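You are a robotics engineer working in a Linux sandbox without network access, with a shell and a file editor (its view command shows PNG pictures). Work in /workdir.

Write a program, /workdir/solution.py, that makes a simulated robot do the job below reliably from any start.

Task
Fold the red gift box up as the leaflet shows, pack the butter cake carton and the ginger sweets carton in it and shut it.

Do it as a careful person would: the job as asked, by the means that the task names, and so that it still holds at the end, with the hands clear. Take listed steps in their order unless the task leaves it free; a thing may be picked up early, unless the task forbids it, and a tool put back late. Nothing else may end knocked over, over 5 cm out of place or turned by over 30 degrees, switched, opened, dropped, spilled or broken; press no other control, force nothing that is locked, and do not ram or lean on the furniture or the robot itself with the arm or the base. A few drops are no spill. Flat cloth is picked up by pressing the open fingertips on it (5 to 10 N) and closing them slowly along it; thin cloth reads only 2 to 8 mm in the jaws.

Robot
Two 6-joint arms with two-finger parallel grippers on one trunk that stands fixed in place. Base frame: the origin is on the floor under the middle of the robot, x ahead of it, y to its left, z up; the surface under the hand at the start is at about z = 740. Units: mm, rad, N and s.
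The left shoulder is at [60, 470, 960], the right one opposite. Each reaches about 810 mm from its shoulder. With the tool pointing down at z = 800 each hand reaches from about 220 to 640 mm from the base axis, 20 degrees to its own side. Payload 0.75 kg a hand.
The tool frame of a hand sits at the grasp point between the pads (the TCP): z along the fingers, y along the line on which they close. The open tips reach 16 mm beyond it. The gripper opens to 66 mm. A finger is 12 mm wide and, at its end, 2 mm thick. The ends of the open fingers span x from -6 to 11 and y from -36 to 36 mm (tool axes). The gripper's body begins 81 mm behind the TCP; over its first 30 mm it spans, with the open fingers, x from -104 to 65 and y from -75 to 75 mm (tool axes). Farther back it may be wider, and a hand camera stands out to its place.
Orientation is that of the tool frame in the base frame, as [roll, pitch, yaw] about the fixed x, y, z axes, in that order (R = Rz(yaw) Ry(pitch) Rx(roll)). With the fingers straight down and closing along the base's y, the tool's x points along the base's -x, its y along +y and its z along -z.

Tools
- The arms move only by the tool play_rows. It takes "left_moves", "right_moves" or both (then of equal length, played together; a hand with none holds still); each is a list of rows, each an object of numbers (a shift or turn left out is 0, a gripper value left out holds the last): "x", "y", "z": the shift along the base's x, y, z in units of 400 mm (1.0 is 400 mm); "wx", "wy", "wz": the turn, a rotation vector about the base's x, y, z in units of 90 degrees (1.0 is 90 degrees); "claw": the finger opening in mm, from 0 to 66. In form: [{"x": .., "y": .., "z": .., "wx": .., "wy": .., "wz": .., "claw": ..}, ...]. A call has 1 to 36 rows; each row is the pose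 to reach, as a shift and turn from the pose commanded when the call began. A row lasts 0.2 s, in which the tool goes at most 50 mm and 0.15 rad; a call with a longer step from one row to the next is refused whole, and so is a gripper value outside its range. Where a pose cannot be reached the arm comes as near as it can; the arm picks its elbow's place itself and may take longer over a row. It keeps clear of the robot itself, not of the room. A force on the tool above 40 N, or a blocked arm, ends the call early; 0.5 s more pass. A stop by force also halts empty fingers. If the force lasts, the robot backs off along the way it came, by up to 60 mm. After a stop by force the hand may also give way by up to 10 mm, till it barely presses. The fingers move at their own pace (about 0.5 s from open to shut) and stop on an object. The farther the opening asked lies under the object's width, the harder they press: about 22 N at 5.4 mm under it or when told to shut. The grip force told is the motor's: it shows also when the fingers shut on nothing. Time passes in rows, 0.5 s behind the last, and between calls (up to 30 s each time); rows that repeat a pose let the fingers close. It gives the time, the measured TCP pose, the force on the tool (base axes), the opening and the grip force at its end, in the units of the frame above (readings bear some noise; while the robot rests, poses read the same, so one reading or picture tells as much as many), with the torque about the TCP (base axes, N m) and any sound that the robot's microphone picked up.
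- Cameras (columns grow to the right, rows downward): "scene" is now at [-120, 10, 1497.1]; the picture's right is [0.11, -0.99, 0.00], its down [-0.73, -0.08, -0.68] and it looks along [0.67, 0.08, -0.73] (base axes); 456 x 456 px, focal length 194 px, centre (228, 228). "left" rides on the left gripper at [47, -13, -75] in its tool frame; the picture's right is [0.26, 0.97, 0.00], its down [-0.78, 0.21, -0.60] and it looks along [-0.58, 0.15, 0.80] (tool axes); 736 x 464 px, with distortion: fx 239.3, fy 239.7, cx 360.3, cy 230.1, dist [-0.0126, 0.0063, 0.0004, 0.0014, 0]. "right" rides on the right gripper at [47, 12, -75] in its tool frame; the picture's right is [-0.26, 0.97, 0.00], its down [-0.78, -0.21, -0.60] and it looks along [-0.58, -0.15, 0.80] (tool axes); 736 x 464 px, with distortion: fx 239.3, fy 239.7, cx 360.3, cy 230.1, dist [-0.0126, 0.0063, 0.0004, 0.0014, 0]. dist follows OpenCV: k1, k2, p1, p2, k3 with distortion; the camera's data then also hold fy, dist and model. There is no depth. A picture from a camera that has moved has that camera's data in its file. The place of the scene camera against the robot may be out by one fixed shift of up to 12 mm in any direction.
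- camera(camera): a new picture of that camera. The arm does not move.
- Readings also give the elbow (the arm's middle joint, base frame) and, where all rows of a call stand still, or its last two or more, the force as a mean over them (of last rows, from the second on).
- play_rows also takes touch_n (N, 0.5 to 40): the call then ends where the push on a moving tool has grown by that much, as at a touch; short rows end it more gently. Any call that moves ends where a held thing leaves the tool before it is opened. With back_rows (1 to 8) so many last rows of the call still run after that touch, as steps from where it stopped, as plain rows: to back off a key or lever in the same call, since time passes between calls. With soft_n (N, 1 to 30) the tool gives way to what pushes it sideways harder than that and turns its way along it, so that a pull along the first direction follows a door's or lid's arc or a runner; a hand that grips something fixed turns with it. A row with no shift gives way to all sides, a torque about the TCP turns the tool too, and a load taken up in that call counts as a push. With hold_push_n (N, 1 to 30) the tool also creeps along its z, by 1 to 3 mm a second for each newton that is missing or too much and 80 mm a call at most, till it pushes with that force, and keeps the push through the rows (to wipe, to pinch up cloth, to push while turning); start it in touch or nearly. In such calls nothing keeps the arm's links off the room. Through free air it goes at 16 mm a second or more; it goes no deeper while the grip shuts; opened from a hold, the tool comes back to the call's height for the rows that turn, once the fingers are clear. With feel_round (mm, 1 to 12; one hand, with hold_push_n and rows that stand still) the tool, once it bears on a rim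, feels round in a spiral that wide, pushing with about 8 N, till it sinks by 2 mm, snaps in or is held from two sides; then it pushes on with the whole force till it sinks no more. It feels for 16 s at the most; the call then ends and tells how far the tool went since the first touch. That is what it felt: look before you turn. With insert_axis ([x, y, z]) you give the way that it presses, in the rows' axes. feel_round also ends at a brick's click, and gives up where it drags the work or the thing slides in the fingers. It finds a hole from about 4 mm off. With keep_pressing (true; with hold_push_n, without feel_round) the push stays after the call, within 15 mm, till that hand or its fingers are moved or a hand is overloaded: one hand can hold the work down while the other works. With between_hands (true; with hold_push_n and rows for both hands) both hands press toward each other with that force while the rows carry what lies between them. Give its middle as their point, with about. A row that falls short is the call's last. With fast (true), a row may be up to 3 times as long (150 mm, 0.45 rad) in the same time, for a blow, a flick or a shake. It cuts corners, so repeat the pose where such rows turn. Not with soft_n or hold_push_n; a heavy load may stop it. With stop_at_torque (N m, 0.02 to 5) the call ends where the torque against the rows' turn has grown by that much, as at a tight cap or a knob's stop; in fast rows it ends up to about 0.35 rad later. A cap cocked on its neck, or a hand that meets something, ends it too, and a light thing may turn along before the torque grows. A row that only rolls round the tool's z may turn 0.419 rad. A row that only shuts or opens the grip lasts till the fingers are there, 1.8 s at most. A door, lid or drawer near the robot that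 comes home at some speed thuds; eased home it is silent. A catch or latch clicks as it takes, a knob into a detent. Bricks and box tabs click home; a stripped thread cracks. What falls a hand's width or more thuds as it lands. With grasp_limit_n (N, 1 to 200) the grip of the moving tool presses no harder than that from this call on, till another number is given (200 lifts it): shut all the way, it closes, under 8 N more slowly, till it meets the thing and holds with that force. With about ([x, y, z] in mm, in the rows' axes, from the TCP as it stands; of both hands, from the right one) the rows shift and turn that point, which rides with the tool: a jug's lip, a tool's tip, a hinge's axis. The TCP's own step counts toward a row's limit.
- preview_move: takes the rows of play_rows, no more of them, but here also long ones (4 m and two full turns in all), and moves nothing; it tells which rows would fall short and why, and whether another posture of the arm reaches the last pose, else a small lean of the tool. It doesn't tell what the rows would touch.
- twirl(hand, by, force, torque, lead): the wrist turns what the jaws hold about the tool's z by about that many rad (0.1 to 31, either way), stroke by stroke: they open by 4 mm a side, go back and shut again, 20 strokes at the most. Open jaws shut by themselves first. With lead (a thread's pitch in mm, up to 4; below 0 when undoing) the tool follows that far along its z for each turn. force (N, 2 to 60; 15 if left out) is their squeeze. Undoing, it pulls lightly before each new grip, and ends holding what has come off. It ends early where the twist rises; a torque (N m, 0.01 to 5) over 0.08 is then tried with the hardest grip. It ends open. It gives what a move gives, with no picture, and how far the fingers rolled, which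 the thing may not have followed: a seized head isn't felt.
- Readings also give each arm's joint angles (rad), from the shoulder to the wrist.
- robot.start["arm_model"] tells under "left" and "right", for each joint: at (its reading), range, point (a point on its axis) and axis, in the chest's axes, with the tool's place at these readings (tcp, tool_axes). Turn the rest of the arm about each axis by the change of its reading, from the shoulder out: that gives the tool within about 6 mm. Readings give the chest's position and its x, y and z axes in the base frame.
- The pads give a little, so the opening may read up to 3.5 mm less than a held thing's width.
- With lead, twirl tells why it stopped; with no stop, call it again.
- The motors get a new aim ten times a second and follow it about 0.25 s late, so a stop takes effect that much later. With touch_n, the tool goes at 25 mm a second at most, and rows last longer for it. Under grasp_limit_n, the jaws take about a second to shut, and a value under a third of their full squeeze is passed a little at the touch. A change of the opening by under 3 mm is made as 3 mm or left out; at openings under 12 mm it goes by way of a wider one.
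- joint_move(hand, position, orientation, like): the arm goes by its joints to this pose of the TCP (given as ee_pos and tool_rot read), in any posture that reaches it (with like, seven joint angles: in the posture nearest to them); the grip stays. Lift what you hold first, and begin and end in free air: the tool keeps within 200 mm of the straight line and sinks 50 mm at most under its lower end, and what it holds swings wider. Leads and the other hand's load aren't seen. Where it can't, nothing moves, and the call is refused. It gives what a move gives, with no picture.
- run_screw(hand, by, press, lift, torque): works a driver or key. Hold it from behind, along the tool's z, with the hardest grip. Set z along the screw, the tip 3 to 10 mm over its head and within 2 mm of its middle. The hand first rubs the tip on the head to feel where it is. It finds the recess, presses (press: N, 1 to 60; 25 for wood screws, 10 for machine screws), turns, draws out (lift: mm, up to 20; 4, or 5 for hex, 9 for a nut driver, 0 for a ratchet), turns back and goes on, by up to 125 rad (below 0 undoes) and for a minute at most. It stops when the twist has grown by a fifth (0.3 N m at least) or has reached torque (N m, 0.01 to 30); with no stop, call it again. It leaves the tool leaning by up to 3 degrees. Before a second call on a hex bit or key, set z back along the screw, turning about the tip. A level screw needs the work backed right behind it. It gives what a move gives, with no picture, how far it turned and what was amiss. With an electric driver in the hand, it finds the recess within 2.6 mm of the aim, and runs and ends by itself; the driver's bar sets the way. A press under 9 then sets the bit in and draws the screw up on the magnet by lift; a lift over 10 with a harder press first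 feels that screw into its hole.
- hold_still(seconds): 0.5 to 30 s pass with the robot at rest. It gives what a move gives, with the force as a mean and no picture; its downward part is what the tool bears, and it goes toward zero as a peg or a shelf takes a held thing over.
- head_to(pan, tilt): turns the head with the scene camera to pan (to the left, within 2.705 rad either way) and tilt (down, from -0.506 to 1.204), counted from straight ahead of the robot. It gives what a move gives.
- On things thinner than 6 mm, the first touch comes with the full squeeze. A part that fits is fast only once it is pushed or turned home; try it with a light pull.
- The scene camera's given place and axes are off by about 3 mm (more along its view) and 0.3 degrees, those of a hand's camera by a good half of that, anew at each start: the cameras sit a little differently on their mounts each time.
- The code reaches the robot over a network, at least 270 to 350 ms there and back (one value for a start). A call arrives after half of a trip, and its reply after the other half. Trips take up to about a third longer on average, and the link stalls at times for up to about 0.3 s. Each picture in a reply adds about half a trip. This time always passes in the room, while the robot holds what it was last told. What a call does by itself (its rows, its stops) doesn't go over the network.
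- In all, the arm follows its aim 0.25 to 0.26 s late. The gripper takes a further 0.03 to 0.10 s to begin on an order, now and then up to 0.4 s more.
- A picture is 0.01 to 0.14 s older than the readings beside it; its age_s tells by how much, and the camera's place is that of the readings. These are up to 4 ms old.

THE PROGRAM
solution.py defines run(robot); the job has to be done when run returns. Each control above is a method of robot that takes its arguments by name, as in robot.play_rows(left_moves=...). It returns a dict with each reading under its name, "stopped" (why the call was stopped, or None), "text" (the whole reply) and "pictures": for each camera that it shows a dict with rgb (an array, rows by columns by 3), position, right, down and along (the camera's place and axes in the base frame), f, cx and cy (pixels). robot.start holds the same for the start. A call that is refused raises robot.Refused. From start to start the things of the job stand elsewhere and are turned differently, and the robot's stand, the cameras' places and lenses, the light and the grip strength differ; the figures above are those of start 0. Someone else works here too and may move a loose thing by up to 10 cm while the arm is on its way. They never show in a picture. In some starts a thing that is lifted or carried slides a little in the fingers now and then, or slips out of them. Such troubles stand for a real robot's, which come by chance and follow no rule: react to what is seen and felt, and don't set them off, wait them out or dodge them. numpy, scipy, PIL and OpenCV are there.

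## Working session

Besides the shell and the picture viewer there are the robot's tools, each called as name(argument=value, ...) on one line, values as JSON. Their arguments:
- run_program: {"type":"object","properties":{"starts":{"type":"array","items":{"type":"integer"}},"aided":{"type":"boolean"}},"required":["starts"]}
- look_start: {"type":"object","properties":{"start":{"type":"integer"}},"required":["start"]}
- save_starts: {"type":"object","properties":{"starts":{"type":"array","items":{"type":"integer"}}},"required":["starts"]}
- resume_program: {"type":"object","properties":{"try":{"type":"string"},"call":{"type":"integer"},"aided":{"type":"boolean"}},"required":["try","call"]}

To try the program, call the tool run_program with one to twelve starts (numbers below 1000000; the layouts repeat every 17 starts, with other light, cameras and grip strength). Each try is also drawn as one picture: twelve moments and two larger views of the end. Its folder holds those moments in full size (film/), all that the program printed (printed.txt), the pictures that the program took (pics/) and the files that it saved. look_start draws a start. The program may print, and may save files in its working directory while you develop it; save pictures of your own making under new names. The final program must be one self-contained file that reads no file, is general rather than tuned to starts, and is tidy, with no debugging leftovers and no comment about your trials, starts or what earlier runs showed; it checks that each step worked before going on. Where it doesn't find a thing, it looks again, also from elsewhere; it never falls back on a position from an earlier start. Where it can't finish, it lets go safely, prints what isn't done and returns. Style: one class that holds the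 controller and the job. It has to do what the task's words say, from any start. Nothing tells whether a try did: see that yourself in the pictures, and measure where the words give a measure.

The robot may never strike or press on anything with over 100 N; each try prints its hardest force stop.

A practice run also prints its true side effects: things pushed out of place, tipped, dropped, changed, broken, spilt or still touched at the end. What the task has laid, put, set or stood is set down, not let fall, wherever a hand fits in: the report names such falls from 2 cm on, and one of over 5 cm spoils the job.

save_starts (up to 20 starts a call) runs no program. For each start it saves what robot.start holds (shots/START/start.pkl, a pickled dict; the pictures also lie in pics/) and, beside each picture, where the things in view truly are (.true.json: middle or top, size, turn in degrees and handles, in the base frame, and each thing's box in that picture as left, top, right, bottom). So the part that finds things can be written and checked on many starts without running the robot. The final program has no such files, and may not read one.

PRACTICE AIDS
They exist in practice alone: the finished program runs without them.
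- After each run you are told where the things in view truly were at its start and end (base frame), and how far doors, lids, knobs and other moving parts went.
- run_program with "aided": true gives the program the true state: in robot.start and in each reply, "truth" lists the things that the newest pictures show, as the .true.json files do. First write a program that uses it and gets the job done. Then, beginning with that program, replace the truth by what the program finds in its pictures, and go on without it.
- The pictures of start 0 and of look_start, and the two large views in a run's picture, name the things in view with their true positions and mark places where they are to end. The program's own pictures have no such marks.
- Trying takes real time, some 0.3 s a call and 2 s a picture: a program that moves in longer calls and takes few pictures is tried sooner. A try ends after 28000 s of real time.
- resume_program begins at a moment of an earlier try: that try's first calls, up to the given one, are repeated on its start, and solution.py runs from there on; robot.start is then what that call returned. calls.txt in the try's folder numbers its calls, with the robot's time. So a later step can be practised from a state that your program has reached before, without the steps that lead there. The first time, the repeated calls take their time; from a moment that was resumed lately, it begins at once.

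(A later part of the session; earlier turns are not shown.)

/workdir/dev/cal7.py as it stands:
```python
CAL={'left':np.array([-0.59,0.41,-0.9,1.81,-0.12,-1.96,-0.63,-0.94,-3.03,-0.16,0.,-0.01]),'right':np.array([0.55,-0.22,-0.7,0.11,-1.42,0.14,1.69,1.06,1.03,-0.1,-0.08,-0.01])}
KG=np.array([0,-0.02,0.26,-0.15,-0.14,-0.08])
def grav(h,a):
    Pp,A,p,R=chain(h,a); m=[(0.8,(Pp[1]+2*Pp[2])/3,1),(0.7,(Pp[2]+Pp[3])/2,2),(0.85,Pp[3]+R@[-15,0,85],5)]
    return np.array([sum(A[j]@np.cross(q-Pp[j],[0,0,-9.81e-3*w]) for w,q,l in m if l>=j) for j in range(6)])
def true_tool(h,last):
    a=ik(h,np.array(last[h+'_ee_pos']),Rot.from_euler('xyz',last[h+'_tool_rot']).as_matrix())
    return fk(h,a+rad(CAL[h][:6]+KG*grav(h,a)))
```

```bash
cd /workdir; ls dev; wc dev/*.py | tail -60; cat dev/mk.sh dev/show.sh dev/e39.py
```

```text
ba.py
ba2.py
cal7.py
cam.py
dz.py
e1.py
e10.py
e11.py
e12.py
e13.py
e14.py
e15.py
e16.py
e17.py
e18.py
e19.py
e2.py
e20.py
e21.py
e22.py
e23.py
e24.py
e25.py
e26.py
e27.py
e28.py
e29.py
e3.py
e30.py
e31.py
e32.py
e33.py
e34.py
e35.py
e36.py
e37.py
e38.py
e39.py
e4.py
e5.py
e6.py
e7.py
e8.py
e9.py
fake.py
flat.py
geo.py
kin.py
lag.py
lib0.py
lib1.py
mk.sh
ops.py
opt.py
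sheet.py
show.sh
   12    24   940 dev/ba.py
   46   114  3313 dev/ba2.py
    8    23   617 dev/cal7.py
   17    44   895 dev/cam.py
   14    64   976 dev/dz.py
   13    27   580 dev/e1.py
   12    37   927 dev/e10.py
   23    46  1383 dev/e11.py
   21    38  1141 dev/e12.py
   14    22   692 dev/e13.py
   21    39  1330 dev/e14.py
   18    34  1046 dev/e15.py
   20    56  1101 dev/e16.py
   25    52  1748 dev/e17.py
   23    45  1565 dev/e18.py
   11    27   598 dev/e19.py
   29    74  1365 dev/e2.py
   15    28  1062 dev/e20.py
   11    23   458 dev/e21.py
   13    29   643 dev/e22.py
   14    24   797 dev/e23.py
   13    26   730 dev/e24.py
   16    23   901 dev/e25.py
   19    33   863 dev/e26.py
   22    43  1194 dev/e27.py
   16    36   877 dev/e28.py
   20    40  1132 dev/e29.py
   13    29   799 dev/e3.py
   12    20   709 dev/e30.py
   33    63  2229 dev/e31.py
   16    32   928 dev/e32.py
   24    48  1406 dev/e33.py
   16    31   808 dev/e34.py
   18    35   937 dev/e35.py
   11    28   700 dev/e36.py
    8    22   524 dev/e37.py
   11    55   987 dev/e38.py
    5     9   197 dev/e39.py
    9    30   561 dev/e4.py
   21    42   992 dev/e5.py
    9    24   377 dev/e6.py
   40    66  1932 dev/e7.py
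   18    69  1388 dev/e8.py
   31    61  1683 dev/e9.py
   50   182  3229 dev/fake.py
   59   144  3778 dev/flat.py
   64   193  3834 dev/geo.py
   45   114  2127 dev/kin.py
   13    54   764 dev/lag.py
   38   106  1936 dev/lib0.py
  122   541  7809 dev/lib1.py
  144   422  9397 dev/ops.py
   56   227  4099 dev/opt.py
   22    73  1404 dev/sheet.py
 1394  3791 84408 total
#!/bin/bash
# mk.sh exp.py [run call]
cd /workdir; cat dev/kin.py dev/geo.py dev/cal7.py dev/lib1.py dev/ops.py > solution.py
if [ -n "$2" ]; then echo "STATE='$(base64 -w0 $(ls -d runs/$2*)/s$(printf %03d $3).st)'" >> solution.py; fi
cat dev/$1 >> solution.py; date
#!/bin/bash
cd /workdir; rm -f /tmp/a.png; date; R=$(ls -d runs/* | tail -1); echo $R; cat $R/log.txt; tail -5 $R/printed.txt 2>/dev/null; python3 dev/sheet.py ${R:5:3} 'p*' ${1:-3} ${2:-600} 2>/dev/null
def run(robot):
    d=Dev(robot); P=d.P; d.frame()
    I=lambda z,N=0,y=-35,c=30:P([-79,y,z],0,70,0,c,F=(0,0,-N))
    d.go(left=[I(78,0,-22,56),I(78),I(70,13),I(70,13)],v=6,quiet=True)
    shut(d)
```

```bash
cd /workdir; cat dev/lib1.py dev/ops.py
```

```text
import pickle, json, time, base64
np.set_printoptions(suppress=True,linewidth=200,precision=1)
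HANDS=('left','right'); BAND=rad([.19,1.04,.48,.22,.22,.24]); TIP=np.array([2.5,0,15.])
SHORT={'front wall':'F','back wall':'B','lid':'L','tuck flap':'T','left front ear':'lfe','right front ear':'rfe','left back ear':'lbe','right back ear':'rbe','left outer wall':'lo','left wall top':'lt','left inner wall':'li','right outer wall':'ro','right wall top':'rt','right inner wall':'ri','left lid wing':'lw','right lid wing':'rw'}
STATE=None
def log(*a):
    with open('log.txt','a') as f: print(*a,file=f)
class Dev:
    def __init__(s, robot):
        s.robot=robot; s.last=robot.start; s.calls=0; s.n=0; s.ang={}; s.things={}
        if STATE: s.__dict__.update(pickle.loads(base64.b64decode(STATE)))
        else:
            s.cmd={h:s.read(h) for h in HANDS}; s.des={h:(*s.true(h),66.) for h in HANDS}
            s.slack={h:np.zeros(6) for h in HANDS}; s.bias={h:np.zeros(6) for h in HANDS}
            s.q={h:s.joints(h)+s.err(h,s.joints(h)) for h in HANDS}
            s.note(robot.start); s.frame()
            for h in HANDS: s.jump(h,s.des[h])
    def note(s,r):
        for t in r.get('truth',[]):
            n=t['name'].replace('red gift box ','')
            if n in SHORT: s.ang[SHORT[n]]=t['now']
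            s.things[n]=t
        s.seen=[SHORT[t['name'][13:]] for t in r.get('truth',[]) if 'now' in t]
    def frame(s):
        b=s.things['red gift box']; s.c=np.array([*b['centre'][:2],740.]); s.B=Rz(rad(b['yaw']))
    def call(s,name,**kw):
        r=getattr(s.robot,name)(**kw); s.calls+=1; s.note(r)
        if 'left_ee_pos' in r: s.last={k:v for k,v in r.items() if k!='pictures'}
        return r
    def save(s): pickle.dump({k:v for k,v in s.__dict__.items() if k!='robot'},open(f's{s.calls:03d}.st','wb'))
    def read(s,h): return np.array(s.last[h+'_ee_pos'],float),Rot.from_euler('xyz',s.last[h+'_tool_rot']).as_matrix()
    def near(s,h,p,R,q):
        c=[ik(h,p,R,f) for f in (0,1)]
        assert c[0] is not None and wdist(h,p,R)<605.5,('reach',h,p,wdist(h,p,R))
        for a in c: a[3:]+=np.round((q-a)[3:]/(2*np.pi))*2*np.pi
        return min(c,key=lambda a:abs(a-q).sum())
    def joints(s,h): return s.near(h,*s.read(h),signed(h,s.last[h+'_joint angles']))
    def err(s,h,a): return rad(CAL[h][:6]+KG*grav(h,a))
    def order(s,h,q): return q-s.err(h,q)+BAND*s.slack[h]-rad([0,1.15,-.24,0,-.04,0]+grav(h,q)*[0,0,.2,.43,.38,.2])
    def give(s,h,q,F):
        Pp,A,p,R=chain(h,q); return np.cross(A,p+R@TIP-Pp)@F/1000/[90,180,270,90,70,25]
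    def true(s,h):
        a=s.joints(h); return fk(h,a+s.err(h,a))
    def P(s,p,az,tilt,roll=0,claw=0,f=0,F=(0,0,0)):
        """pose from box frame point for finger f (0 middle, +-1 finger at +-y)"""
        R=s.B@aim(az,tilt,roll); o=TIP+[0,f*claw/2,0]
        return (s.c+s.B@np.array(p,float)-R@o,R,claw,o,s.B@np.array(F,float))
    def tip(s,h,o=TIP):
        p,R=s.true(h); return s.B.T@(p+R@o-s.c)
    def go(s,left=None,right=None,v=20,learn=0,tag='',quiet=False,**kw):
        told=[h for h,g in(('left',left),('right',right)) if g is not None]
        W={h:([s.des[h]] if g is None else [g] if isinstance(g,tuple) else list(g)) for h,g in(('left',left),('right',right))}
        m=max(map(len,W.values())); W={h:[s.des[h]]+w+[w[-1]]*(m-len(w)) for h,w in W.items()}
        path={h:[] for h in W}
        for k in range(m):
            n=1
            for h,w in W.items():
                a,b=w[k],w[k+1]; ang=np.linalg.norm(rotvec(b[1]@a[1].T))
                n=max(n,int(np.ceil(np.linalg.norm(b[0]-a[0])/v-1e-6)),int(np.ceil(ang/min(.09,v/100))))
            for h,w in W.items():
                a,b=w[k],w[k+1]; o=b[3] if len(b)>3 else TIP; r=rotvec(b[1]@a[1].T)
                for f in np.arange(1,n+1)/n:
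                    R=rotmat(r*f)@a[1]; path[h].append(((a[0]+a[1]@o)*(1-f)+(b[0]+b[1]@o)*f-R@o,R,a[2]*(1-f)+b[2]*f,(a[4] if len(a)>4 else 0)*(1-f)+(b[4] if len(b)>4 else np.zeros(3))*f))
        cm={h:[] for h in W}
        for h in W:
            for p,R,c,F in path[h]:
                q=s.near(h,p,R,s.q[h])
                assert (q>LO).all() and (q<HI).all(),('limit',h,np.degrees(q))
                if abs(q-s.q[h]).max()>.4: log('fast joint',h,np.degrees(q))
                s.slack[h]=np.clip(s.slack[h]+(q-s.q[h])/rad(.2),-1,1); s.q[h]=q
                pc,Rc=fk(h,s.order(h,q)+s.give(h,q,F))
                cm[h].append((pc-s.bias[h][:3],Rc@rotmat(-s.bias[h][3:]),c))
            s.des[h]=W[h][-1]
        stops=0
        while cm[h]:
            prev={k:s.cmd[k] for k in W}; rows={k:[] for k in W}
            for i in range(len(cm[h])):
                n=max(int(max(np.linalg.norm(cm[k][i][0]-prev[k][0])/48,np.linalg.norm(rotvec(cm[k][i][1]@prev[k][1].T))/.145))+1 for k in W)
                for k in W:
                    a,b=prev[k],cm[k][i]; prev[k]=b
                    rows[k]+=[(a[0]+(b[0]-a[0])*f,rotmat(rotvec(b[1]@a[1].T)*f)@a[1],b[2]) for f in np.arange(1,n+1)/n]
            args={}
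            for k in W:
                p0,R0=s.cmd[k]
                args[k+'_moves']=[dict(zip(('x','y','z','wx','wy','wz','claw'),map(float,np.r_[(p-p0)/400,rotvec(R@R0.T)/(np.pi/2),min(66,c)]))) for p,R,c in rows[k][:36]]
                s.cmd[k]=rows[k][:36][-1][:2]
            r=s.call('play_rows',**args,**kw); done=36
            extra=[l for l in r['text'].split('\n') if not l.startswith(('left_','right_','time','chest','head','left joints','right joints','stops so far'))]
            if extra: log('!!',[e[:110] for e in extra])
            if r['stopped'] and 'left the tool' in r['text'] and stops<6:
                import re; stops+=1; done=int(re.search(r'row (\d+)',r['text'])[1])-1
                for k in W: s.cmd[k]=s.read(k)
            elif r['stopped'] or 'out of reach' in r['text']: raise SystemExit
            cm={k:rows[k][done:] for k in W}
        out=[]
        for h in told:
            p,R=s.true(h); d=s.des[h]; o=d[3] if len(d)>3 else TIP
            e=np.r_[p-d[0],rotvec(d[1].T@R)]
            if learn: s.bias[h]+=learn*e
            out+=[h[0].upper(),s.tip(h,o),'e',s.B.T@(p+R@o-d[0]-d[1]@o),'F',(s.B.T@s.last[h+'_contact_force']).round().astype(int)]
        if not quiet: log(s.calls,tag,*out,s.state())
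        s.save(); return r
    def jump(s,h,g,flip=False):
        q=ik(h,g[0],g[1],flip); s.slack[h]=np.clip(s.slack[h]+(q-s.q[h])/rad(.2),-1,1); s.q[h]=q; s.bias[h]=np.zeros(6)
        qc=s.order(h,q); p,R=fk(h,qc); k=SIGN[h]; t=s.last['time']
        r=s.call('joint_move',hand=h,position=p.tolist(),orientation=Rot.from_matrix(R).as_euler('xyz').tolist(),like=[k*qc[0],qc[1],0.,qc[2],k*qc[3],qc[4],k*qc[5]])
        s.cmd[h]=(p,R); s.des[h]=(g[0],g[1],s.des[h][2])
        0 and log(s.calls,'jump',h,round(s.last['time']-t,1),np.degrees(s.joints(h)-qc).round(2).tolist(),s.slack[h],[l for l in r['text'].split('\n') if not l.startswith(('left','right','time','chest','head'))]); s.save()
    def state(s):
        b=s.things['red gift box']
        return '| %s %d t%d '%((s.B.T@(b['centre']-s.c)).round().astype(int),b['yaw'],b['tilt'])+' '.join(f'{k}={s.ang[k]:.0f}' for k in s.changed())
    def changed(s):
        old=s.__dict__.setdefault('told',{}); c=[k for k in SHORT.values() if k in s.seen and abs(s.ang[k]-old.get(k,0))>.7]
        old.update({k:s.ang[k] for k in c}); return c
    def settle(s,n=2,**kw):
        s.go(**kw,learn=.8,quiet=True)
        for i in range(n): s.go(**{h:s.des[h] for h in HANDS if h in kw},learn=.6,quiet=i<n-1)
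    def wait(s,t): s.call('hold_still',seconds=t); log(s.calls,'wait',t,s.state()); s.save()
    def pic(s,cam,tag=''):
        r=s.call('camera',camera=cam); r['last']=s.last; r['cmd']=s.cmd
        pickle.dump(r,open(f'p{s.calls:03d}_{cam}{tag}.pkl','wb')); s.save()
        return r
def cs(a): return np.cos(rad(a)),np.sin(rad(a))
def HP(d,h,x,y,az,tilt,roll,c=0,N=0,dz=0):
    z=(6 if h=="right" else 4)+5*abs(cs(roll)[0])*cs(tilt)[1]
    return d.P([x,y,z+dz],az,tilt,roll,c,F=(0,0,-N))
def hold(d,h,x,y,az,tilt=35,roll=0,z0=24,N=10,c=0):
    H=lambda N=0,dz=0:HP(d,h,x,y,az,tilt,roll,c,N,dz)
    d.go(**{h:H(0,z0)},quiet=True)
    d.go(**{h:[H(0,2)]+[H(N*k/4) for k in(1,2,3,4)]},v=8,tag='hold')
def up(d,h,dz=40,**k):
    g=d.des[h]; d.go(**{h:[(*g[:4],g[4]/2),(*g[:4],g[4]*0),(g[0]+[0,0,dz],*g[1:4],g[4]*0)]},v=15,**k)
def kf(K,a): K=np.array(K,float); return [np.interp(a,K[:,0],K[:,i]) for i in range(1,K.shape[1])]
def M(h,p,az,t,r,c=0,f=0,F=(0,0,0)):
    m=[-1,1,1]
    return (p,az,t,r,c,f,F) if h=='left' else (np.multiply(p,m),180-az,t,-r,c,-f,np.multiply(F,m))
def ear(d,h,k,K):
    A=dict(d.ang); a0=d.ang[h[0]+k[1:]]
    def W(a,gap=0,N=0,dp=(0,0,0)):
        o=kf(K,a); p,n=against(k,dict(A,**{k:a}),-130,74 if k[1]=='b' else -74,aim(*o),gap=gap); return d.P(*M(h,p+dp,*o,F=n*N))
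    go=lambda w,**kw:d.go(**{h:w},**kw)
    go([W(a0,10,dp=(-45,-30 if k[1]=='b' else 0,60)),W(a0,10,dp=(-40,0,10)),W(a0,8)],v=25,quiet=True)
    go([W(a,0,1+a/90) for a in(0,20,40,60,75,90,110,130,150)],v=9,quiet=True)
    go([W(a,0,3) for a in(160,168)],v=5,tag=168)
    go([W(a) for a in(150,130,110,90)]+[W(80,5),W(80,5,dp=(-60,0,60))],v=14,tag='out')
def via(d,h,G,n=6):
    """poses leading through G with the wrist joints interpolated"""
    q0=d.q[h].copy(); c0=d.des[h][2]; out=[]
    for g in G:
        q1=ik(h,g[0],g[1]); p,R=fk(h,q0); a=p+R@TIP; b=g[0]+g[1]@TIP
        for f in np.arange(1,n)/n:
            q=q0+(q1-q0)*f
            for _ in range(12):
                Pp,A,p,R=chain(h,q); t=p+R@TIP; Jm=np.cross(A,t-Pp)[:3].T
                q[:3]+=Jm.T@np.linalg.solve(Jm@Jm.T+400*np.eye(3),a+(b-a)*f-t); q[2]=max(q[2],rad(33))
            out.append((*fk(h,q),c0+(g[2]-c0)*f))
        out.append(g); q0=q1; c0=g[2]
    return out
def travel(d,v=40,**k): d.go(**{h:via(d,h,G) for h,G in k.items()},v=v,quiet=True)
def need(c):
    if "fake" in __import__("sys").argv[0]: return
    if not c: log('abort'); raise SystemExit
def flap(d,h,skip=False):
    go=lambda w,**kw:d.go(**{h:w},**kw)
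    def W(s,Fr=0,Ft=0,dp=(0,0,0),t=14):
        co,si=cs(s); E=on('li',{'lt':s/2,'li':s/2},-223.4,0,-1.5)
        return d.P(*M(h,E+dp+[0,0,2*(h=='right')],0,t,-90,66,1,F=Fr*np.array([co,0,-si])+Ft*np.array([si,0,co])))
    if not skip:
        travel(d,**{h:[W(0,dp=(-9,0,120))]})
        go([W(0,dp=(-9,0,40)),W(0,dp=(-9,0,12))],v=25,quiet=True)
        go([W(0,dp=(-8,0,0)),W(0,3),W(0,5)],v=4,tag='push')
    go([W(a,5+a/8,min(1.5,a/10)) for a in(5,10,15,20,30)],v=5,tag='lift')
    go([W(a,10,2) for a in(40,50,60)],v=5,tag=60)
    go([W(a,10,2) for a in(70,80,90)],v=5,tag=90)
    go([W(70,6),W(50,2),W(40,dp=(-10,0,8)),W(30,dp=(-20,0,5))],v=10,tag='off')
def sweep(d,h,top=110):
    go=lambda w,**kw:d.go(**{h:w},**kw)
    def S(o,s,r,c,N=0,dp=(0,0,0),t=45):
        co,si=cs(o+s); return d.P(*M(h,on('li',{'lo':o,'lt':s*.2,'li':s*.8},-163.1-r,-25,-1.5)+dp,0,t,-90,c,1,F=N*np.array([si,0,co])))
    go([S(0,0,75,66,dp=(0,0,30)),S(0,0,68,66,dp=(0,0,11))],v=12,quiet=True)
    go([S(0,0,48,66,dp=(0,0,11)),S(3,25,40,66),S(20,32,25,66,1),S(45,34,18,66,2,t=50)],v=8,tag=45)
    go([S(60,34,16,66,2,t=55),S(75,34,14,66,2,t=60),S(90,34,12,66,2,t=65),S(top,34,12,66,2,t=70)],v=8,tag=top)
    go([S(75,30,14,66,t=60),S(45,25,18,66,t=55),S(45,25,18,66,dp=(-50,0,10),t=55)],v=14,tag='off')
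def II(d,h,x,z,N,H=0,t=77): return d.P(*M(h,[x,0,z],0,t,0,40,F=(H,0,-N)))
def roll(d,h):
    k=h[0]; P=lambda *a,**kw:d.P(*M(h,*a,**kw)); I=lambda *a:II(d,h,*a); m=np.array([-SIGN[h],1,1])
    def G(l,tag,v=5):
        d.go(**{h:l},v=v,quiet=True); A=d.ang
        log(d.calls,tag,[A[n] for n in(k+'o',k+'t',k+'i','F','B',k+'fe',k+'be')],d.tip(h,d.des[h][3])[::2],d.state()[:19],d.last[h+'_gripper_width'])
    def U(x,z,t,N=0,c=None,w=None):
        c=(x+95.5)/cs(t)[0] if c is None else c; R=d.B@Rx(rad(np.interp(t,[15,48],[12,0])))@aim(*M(h,[0,0,0],0,t,-90)[1:4]); o=TIP+[0,SIGN[h]*(c if w is None else w)/2,0]
        return (d.c+d.B@(m*[x,-20,z])-R@o,R,c,o,np.array([0,0,-N]))
    def V(o,a,b,r,t,N=0,dp=(0,0,0)):
        p,n=against('li',{'lo':o,'lt':a,'li':b},-163.1-r,0,aim(0,t,0),40); return P(p+dp,0,t,0,40,F=N*n)
    o=45,3,22
    travel(d,**{h:[P([-230,0,130],0,50,0,40)]})
    d.go(**{h:[V(*o,10,62,dp=(-45,0,25)),V(*o,10,62,dp=(-22,0,0))]},v=25,quiet=True)
    G([V(*o,10,62),V(75,8,26,12,70,2),V(90,12,30,14,77,4)],90,10)
    need(d.ang[k+'o']>80)
    G([I(-76,80,6,2),I(-74,74,12,1),I(-73,68,16,1,62)],16,4)
    G([I(-73,65,20,1,55),I(-74,62,20,1,47),I(-76,60,20,1,40)],40,4)
    G([I(-76,62,10,0,40),I(-76,72,3,0,45),I(-85,92,0,0,55),I(-135,92,0,0,60),P([-165,0,90],0,55,-30,40),U(-150,80,50,c=45)],'lift',14)
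    G([U(-125,78,50,c=45),U(-100,85,50,c=45),U(-75,80,48,1,c=38),U(-66,66,28,4)],'on',6)
    G([U(-65,56,22,6),U(-66,48,15,7),U(-70,42,8,7),U(-74,32,0,4,24)],'d',4)
    G([U(-74,24,-20,2,35)],'tilt',4)
    G([U(-78,24,-20,4,0,28)]*3,'pinch')
    for i in range(2):
        G([U(-85,24,-20,2,24),U(-85,24,3,2,14)],'back',4); G([U(-85,24,3,4,0,10)]*3,'shut')
        G([U(-85,24,-6,10,0,12),U(-85,24,-16,12,0,18)],'rock',3)
    G([U(-85,24,-14,4,24)]*3,'open',3)
    G([U(-75,24,0,0,30),U(-75,100,0,0,30)],'out',12)
def pack(d,h,name,z0):
    t=d.things[name]; c=np.array(t['centre']); H=t['size'][2]; dz=3*(h=='right')
    Rp=d.B@Rx(rad(7))@aim(*M(h,[0,0,0],0,0,0)[1:4])
    Rg=min((Rz(rad(t['yaw']+a))@DOWN for a in(0,180)),key=lambda R:abs(ik(h,c,R)[5]))
    G=lambda z,cl:(np.r_[c[:2],740+H-11+z+dz]-Rg@TIP,Rg,cl,TIP,np.zeros(3))
    Q=lambda y,z,cl:(d.c+d.B@[0,y,z+H-11+dz]-Rp@TIP,Rp,cl,TIP,np.zeros(3))
    travel(d,**{h:[G(120,66)]}); d.go(**{h:[G(30,66)]},quiet=True); d.go(**{h:[G(0,66)]},v=8,tag='down')
    d.go(**{h:[G(0,0)]*6},grasp_limit_n=6,tag='grip'); log(d.last[h+'_gripper_width'],d.last[h+'_gripper_force'])
    d.go(**{h:[G(90,0)]},tag='lift'); travel(d,25,**{h:[Q(-25,85,0)]}); d.frame()
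    d.go(**{h:[Q(-3,72,0),Q(4,z0+20,0)]},v=10,tag='in'); d.go(**{h:[Q(6,z0+3,0)]},v=4,tag='set'); log(d.things[name])
    d.go(**{h:[Q(6,z0+3,54)]*3},tag='open'); d.go(**{h:[Q(2,z0+30,54),Q(-3,72,40),Q(-25,85,40)]},v=12,tag='out'); log(d.things[name])
def ridge(d,h,N=13,y=-15):
    I=lambda x,z,N=0,t=70:d.P(*M(h,[x,y,z],0,t,0,56,F=(0,0,-N)))
    travel(d,**{h:[I(-120,120,0,60)]}); d.go(**{h:[I(-78,85)]},quiet=True); d.go(**{h:[I(-78,72,4),I(-78,70,N),I(-78,70,N)]},v=4,tag='ridge')
def TP(d,h,L,T,x,c,r=24,N=0):
    p=on('T',{'B':90,'L':L,'T':T},x,229.6+r); return d.P(*M(h,p,0,90,L+T-180,c,F=(0,0,-N)))
def tuck(d,h,top=135):
    go=lambda w,**kw:d.go(**{h:w},**kw); L=d.ang['L']; W=lambda T,x,c:TP(d,h,L,T,x,c)
    travel(d,**{h:[W(0,-150,50)]}); go([W(0,-55,50)],tag='at'); go([W(0,-55,0)]*5,grasp_limit_n=200,tag='pinch')
    go([W(T,-55,0) for T in range(10,91,10)],v=10,tag=90); go([W(T,-55,0) for T in(100,110,120,top)],v=10,tag=top)
    go([W(T,-55,0) for T in range(120,69,-10)]+[W(70,-55,20)]*3+[W(70,-160,20)],v=12,tag='off')
def WP(d,h,L,w,r=42,gap=0,N=0,c=None,dp=(0,0,0)):
    A={'B':90,'L':L,'lw':w}; c=min(r*cs(w)[1]+8,66) if c is None else c
    p,n=against('lw',A,-82-r,183,aim(0,90,L),c,-1,gap); return d.P(*M(h,p+dp,0,90,L,c,-1,F=n*N))
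def wing(d,h):
    go=lambda w,**kw:d.go(**{h:w},**kw); L=d.ang['L']; W=lambda *a,**k:WP(d,h,L,*a,**k)
    travel(d,**{h:[W(0,gap=12,dp=(-60,0,0))]}); go([W(0,gap=12)],tag='at')
    go([W(a,N=1) for a in range(0,91,15)],v=9,tag=90)
    go([W(a,38,N=1) for a in range(105,166,15)],v=7,tag=165)
    go([W(172,36,c=0)]*5,grasp_limit_n=10,tag='pinch'); log(d.last[h+'_gripper_width'])
    go([W(a,38) for a in range(160,89,-15)]+[W(90,38,dp=(-70,0,0))],v=12,tag='off')
def shut(d):
    def A(L,gap=0,N=0,dp=(0,0,0)):
        p,n=against('L',{'B':90,'L':L},-5,119.6+45,aim(-10,35,0),gap=gap); return d.P(p+dp,-10,35,0,F=n*N)
    def B(L,T,r=42,gap=0,N=0,dp=(0,0,0)):
        o=kf([(60,20,55,0),(118,38,68,0)],T)
        p,n=against('T',{'B':90,'L':L,'T':T},-15,229.6+r,aim(*o),gap=gap); return d.P(*M('right',p+dp,*o,F=n*N))
    def V(L,gap=0,N=0,dx=0):
        r=np.interp(L,[-15,52],[-45,-8]); R=Rx(rad(r))@aim(180,77,0)
        p=on('L',{'B':90,'L':L},62+dx,229.6)+Rx(rad(r))@[0,0,1+gap]
        return (d.c+d.B@p-d.B@R@TIP,d.B@R,24,TIP,np.array([0,0,-N]))
    L=d.ang['L']; T=d.ang['T']
    d.go(right=[V(L,18,dx=70),V(L,18)],quiet=True); d.go(right=[V(a,N=3) for a in(L,-5,5,15)],v=7,tag=15); d.go(right=V(26,N=3),v=5,tag=26)
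    up(d,'left',15); d.go(left=d.P([-150,-30,110],0,55,0),quiet=True)
    d.go(right=[V(a,N=2) for a in(35,45,52)],v=7,tag=52); d.pic('scene'); need(d.ang['L']>40)
    d.go(left=[A(52,25,dp=(-110,10,20)),A(52,20)],quiet=True); d.go(left=[A(52,0,3)],v=5,tag='A')
    d.go(right=[V(52,25)],tag='V off'); travel(d,right=[B(52,T,gap=30)])
    d.go(right=[B(52,a,N=2) for a in(60,70,80,90,100)],v=6,tag=100); d.go(right=[B(52,a,N=3) for a in(110,118)],v=5,tag=118)
    d.go(left=[A(a,N=6) for a in(60,66,74)],v=3,tag=74); d.pic('scene')
    d.go(right=B(52,118,dp=(20,-40,10)),tag='off'); d.go(left=[A(a,N=8) for a in(80,88)],v=3,tag=88)
    d.pic('scene')
    Q=lambda z,N=0:d.P([25,-46,z],170,55,0,F=(0,0,-N))
    d.go(right=[Q(100),Q(78)],quiet=True)
    for N in(4,9,15): d.go(right=[Q(71,N)]*2,v=3,tag=N)
    up(d,'left',60); up(d,'right',60); d.wait(3); d.pic('scene')
```

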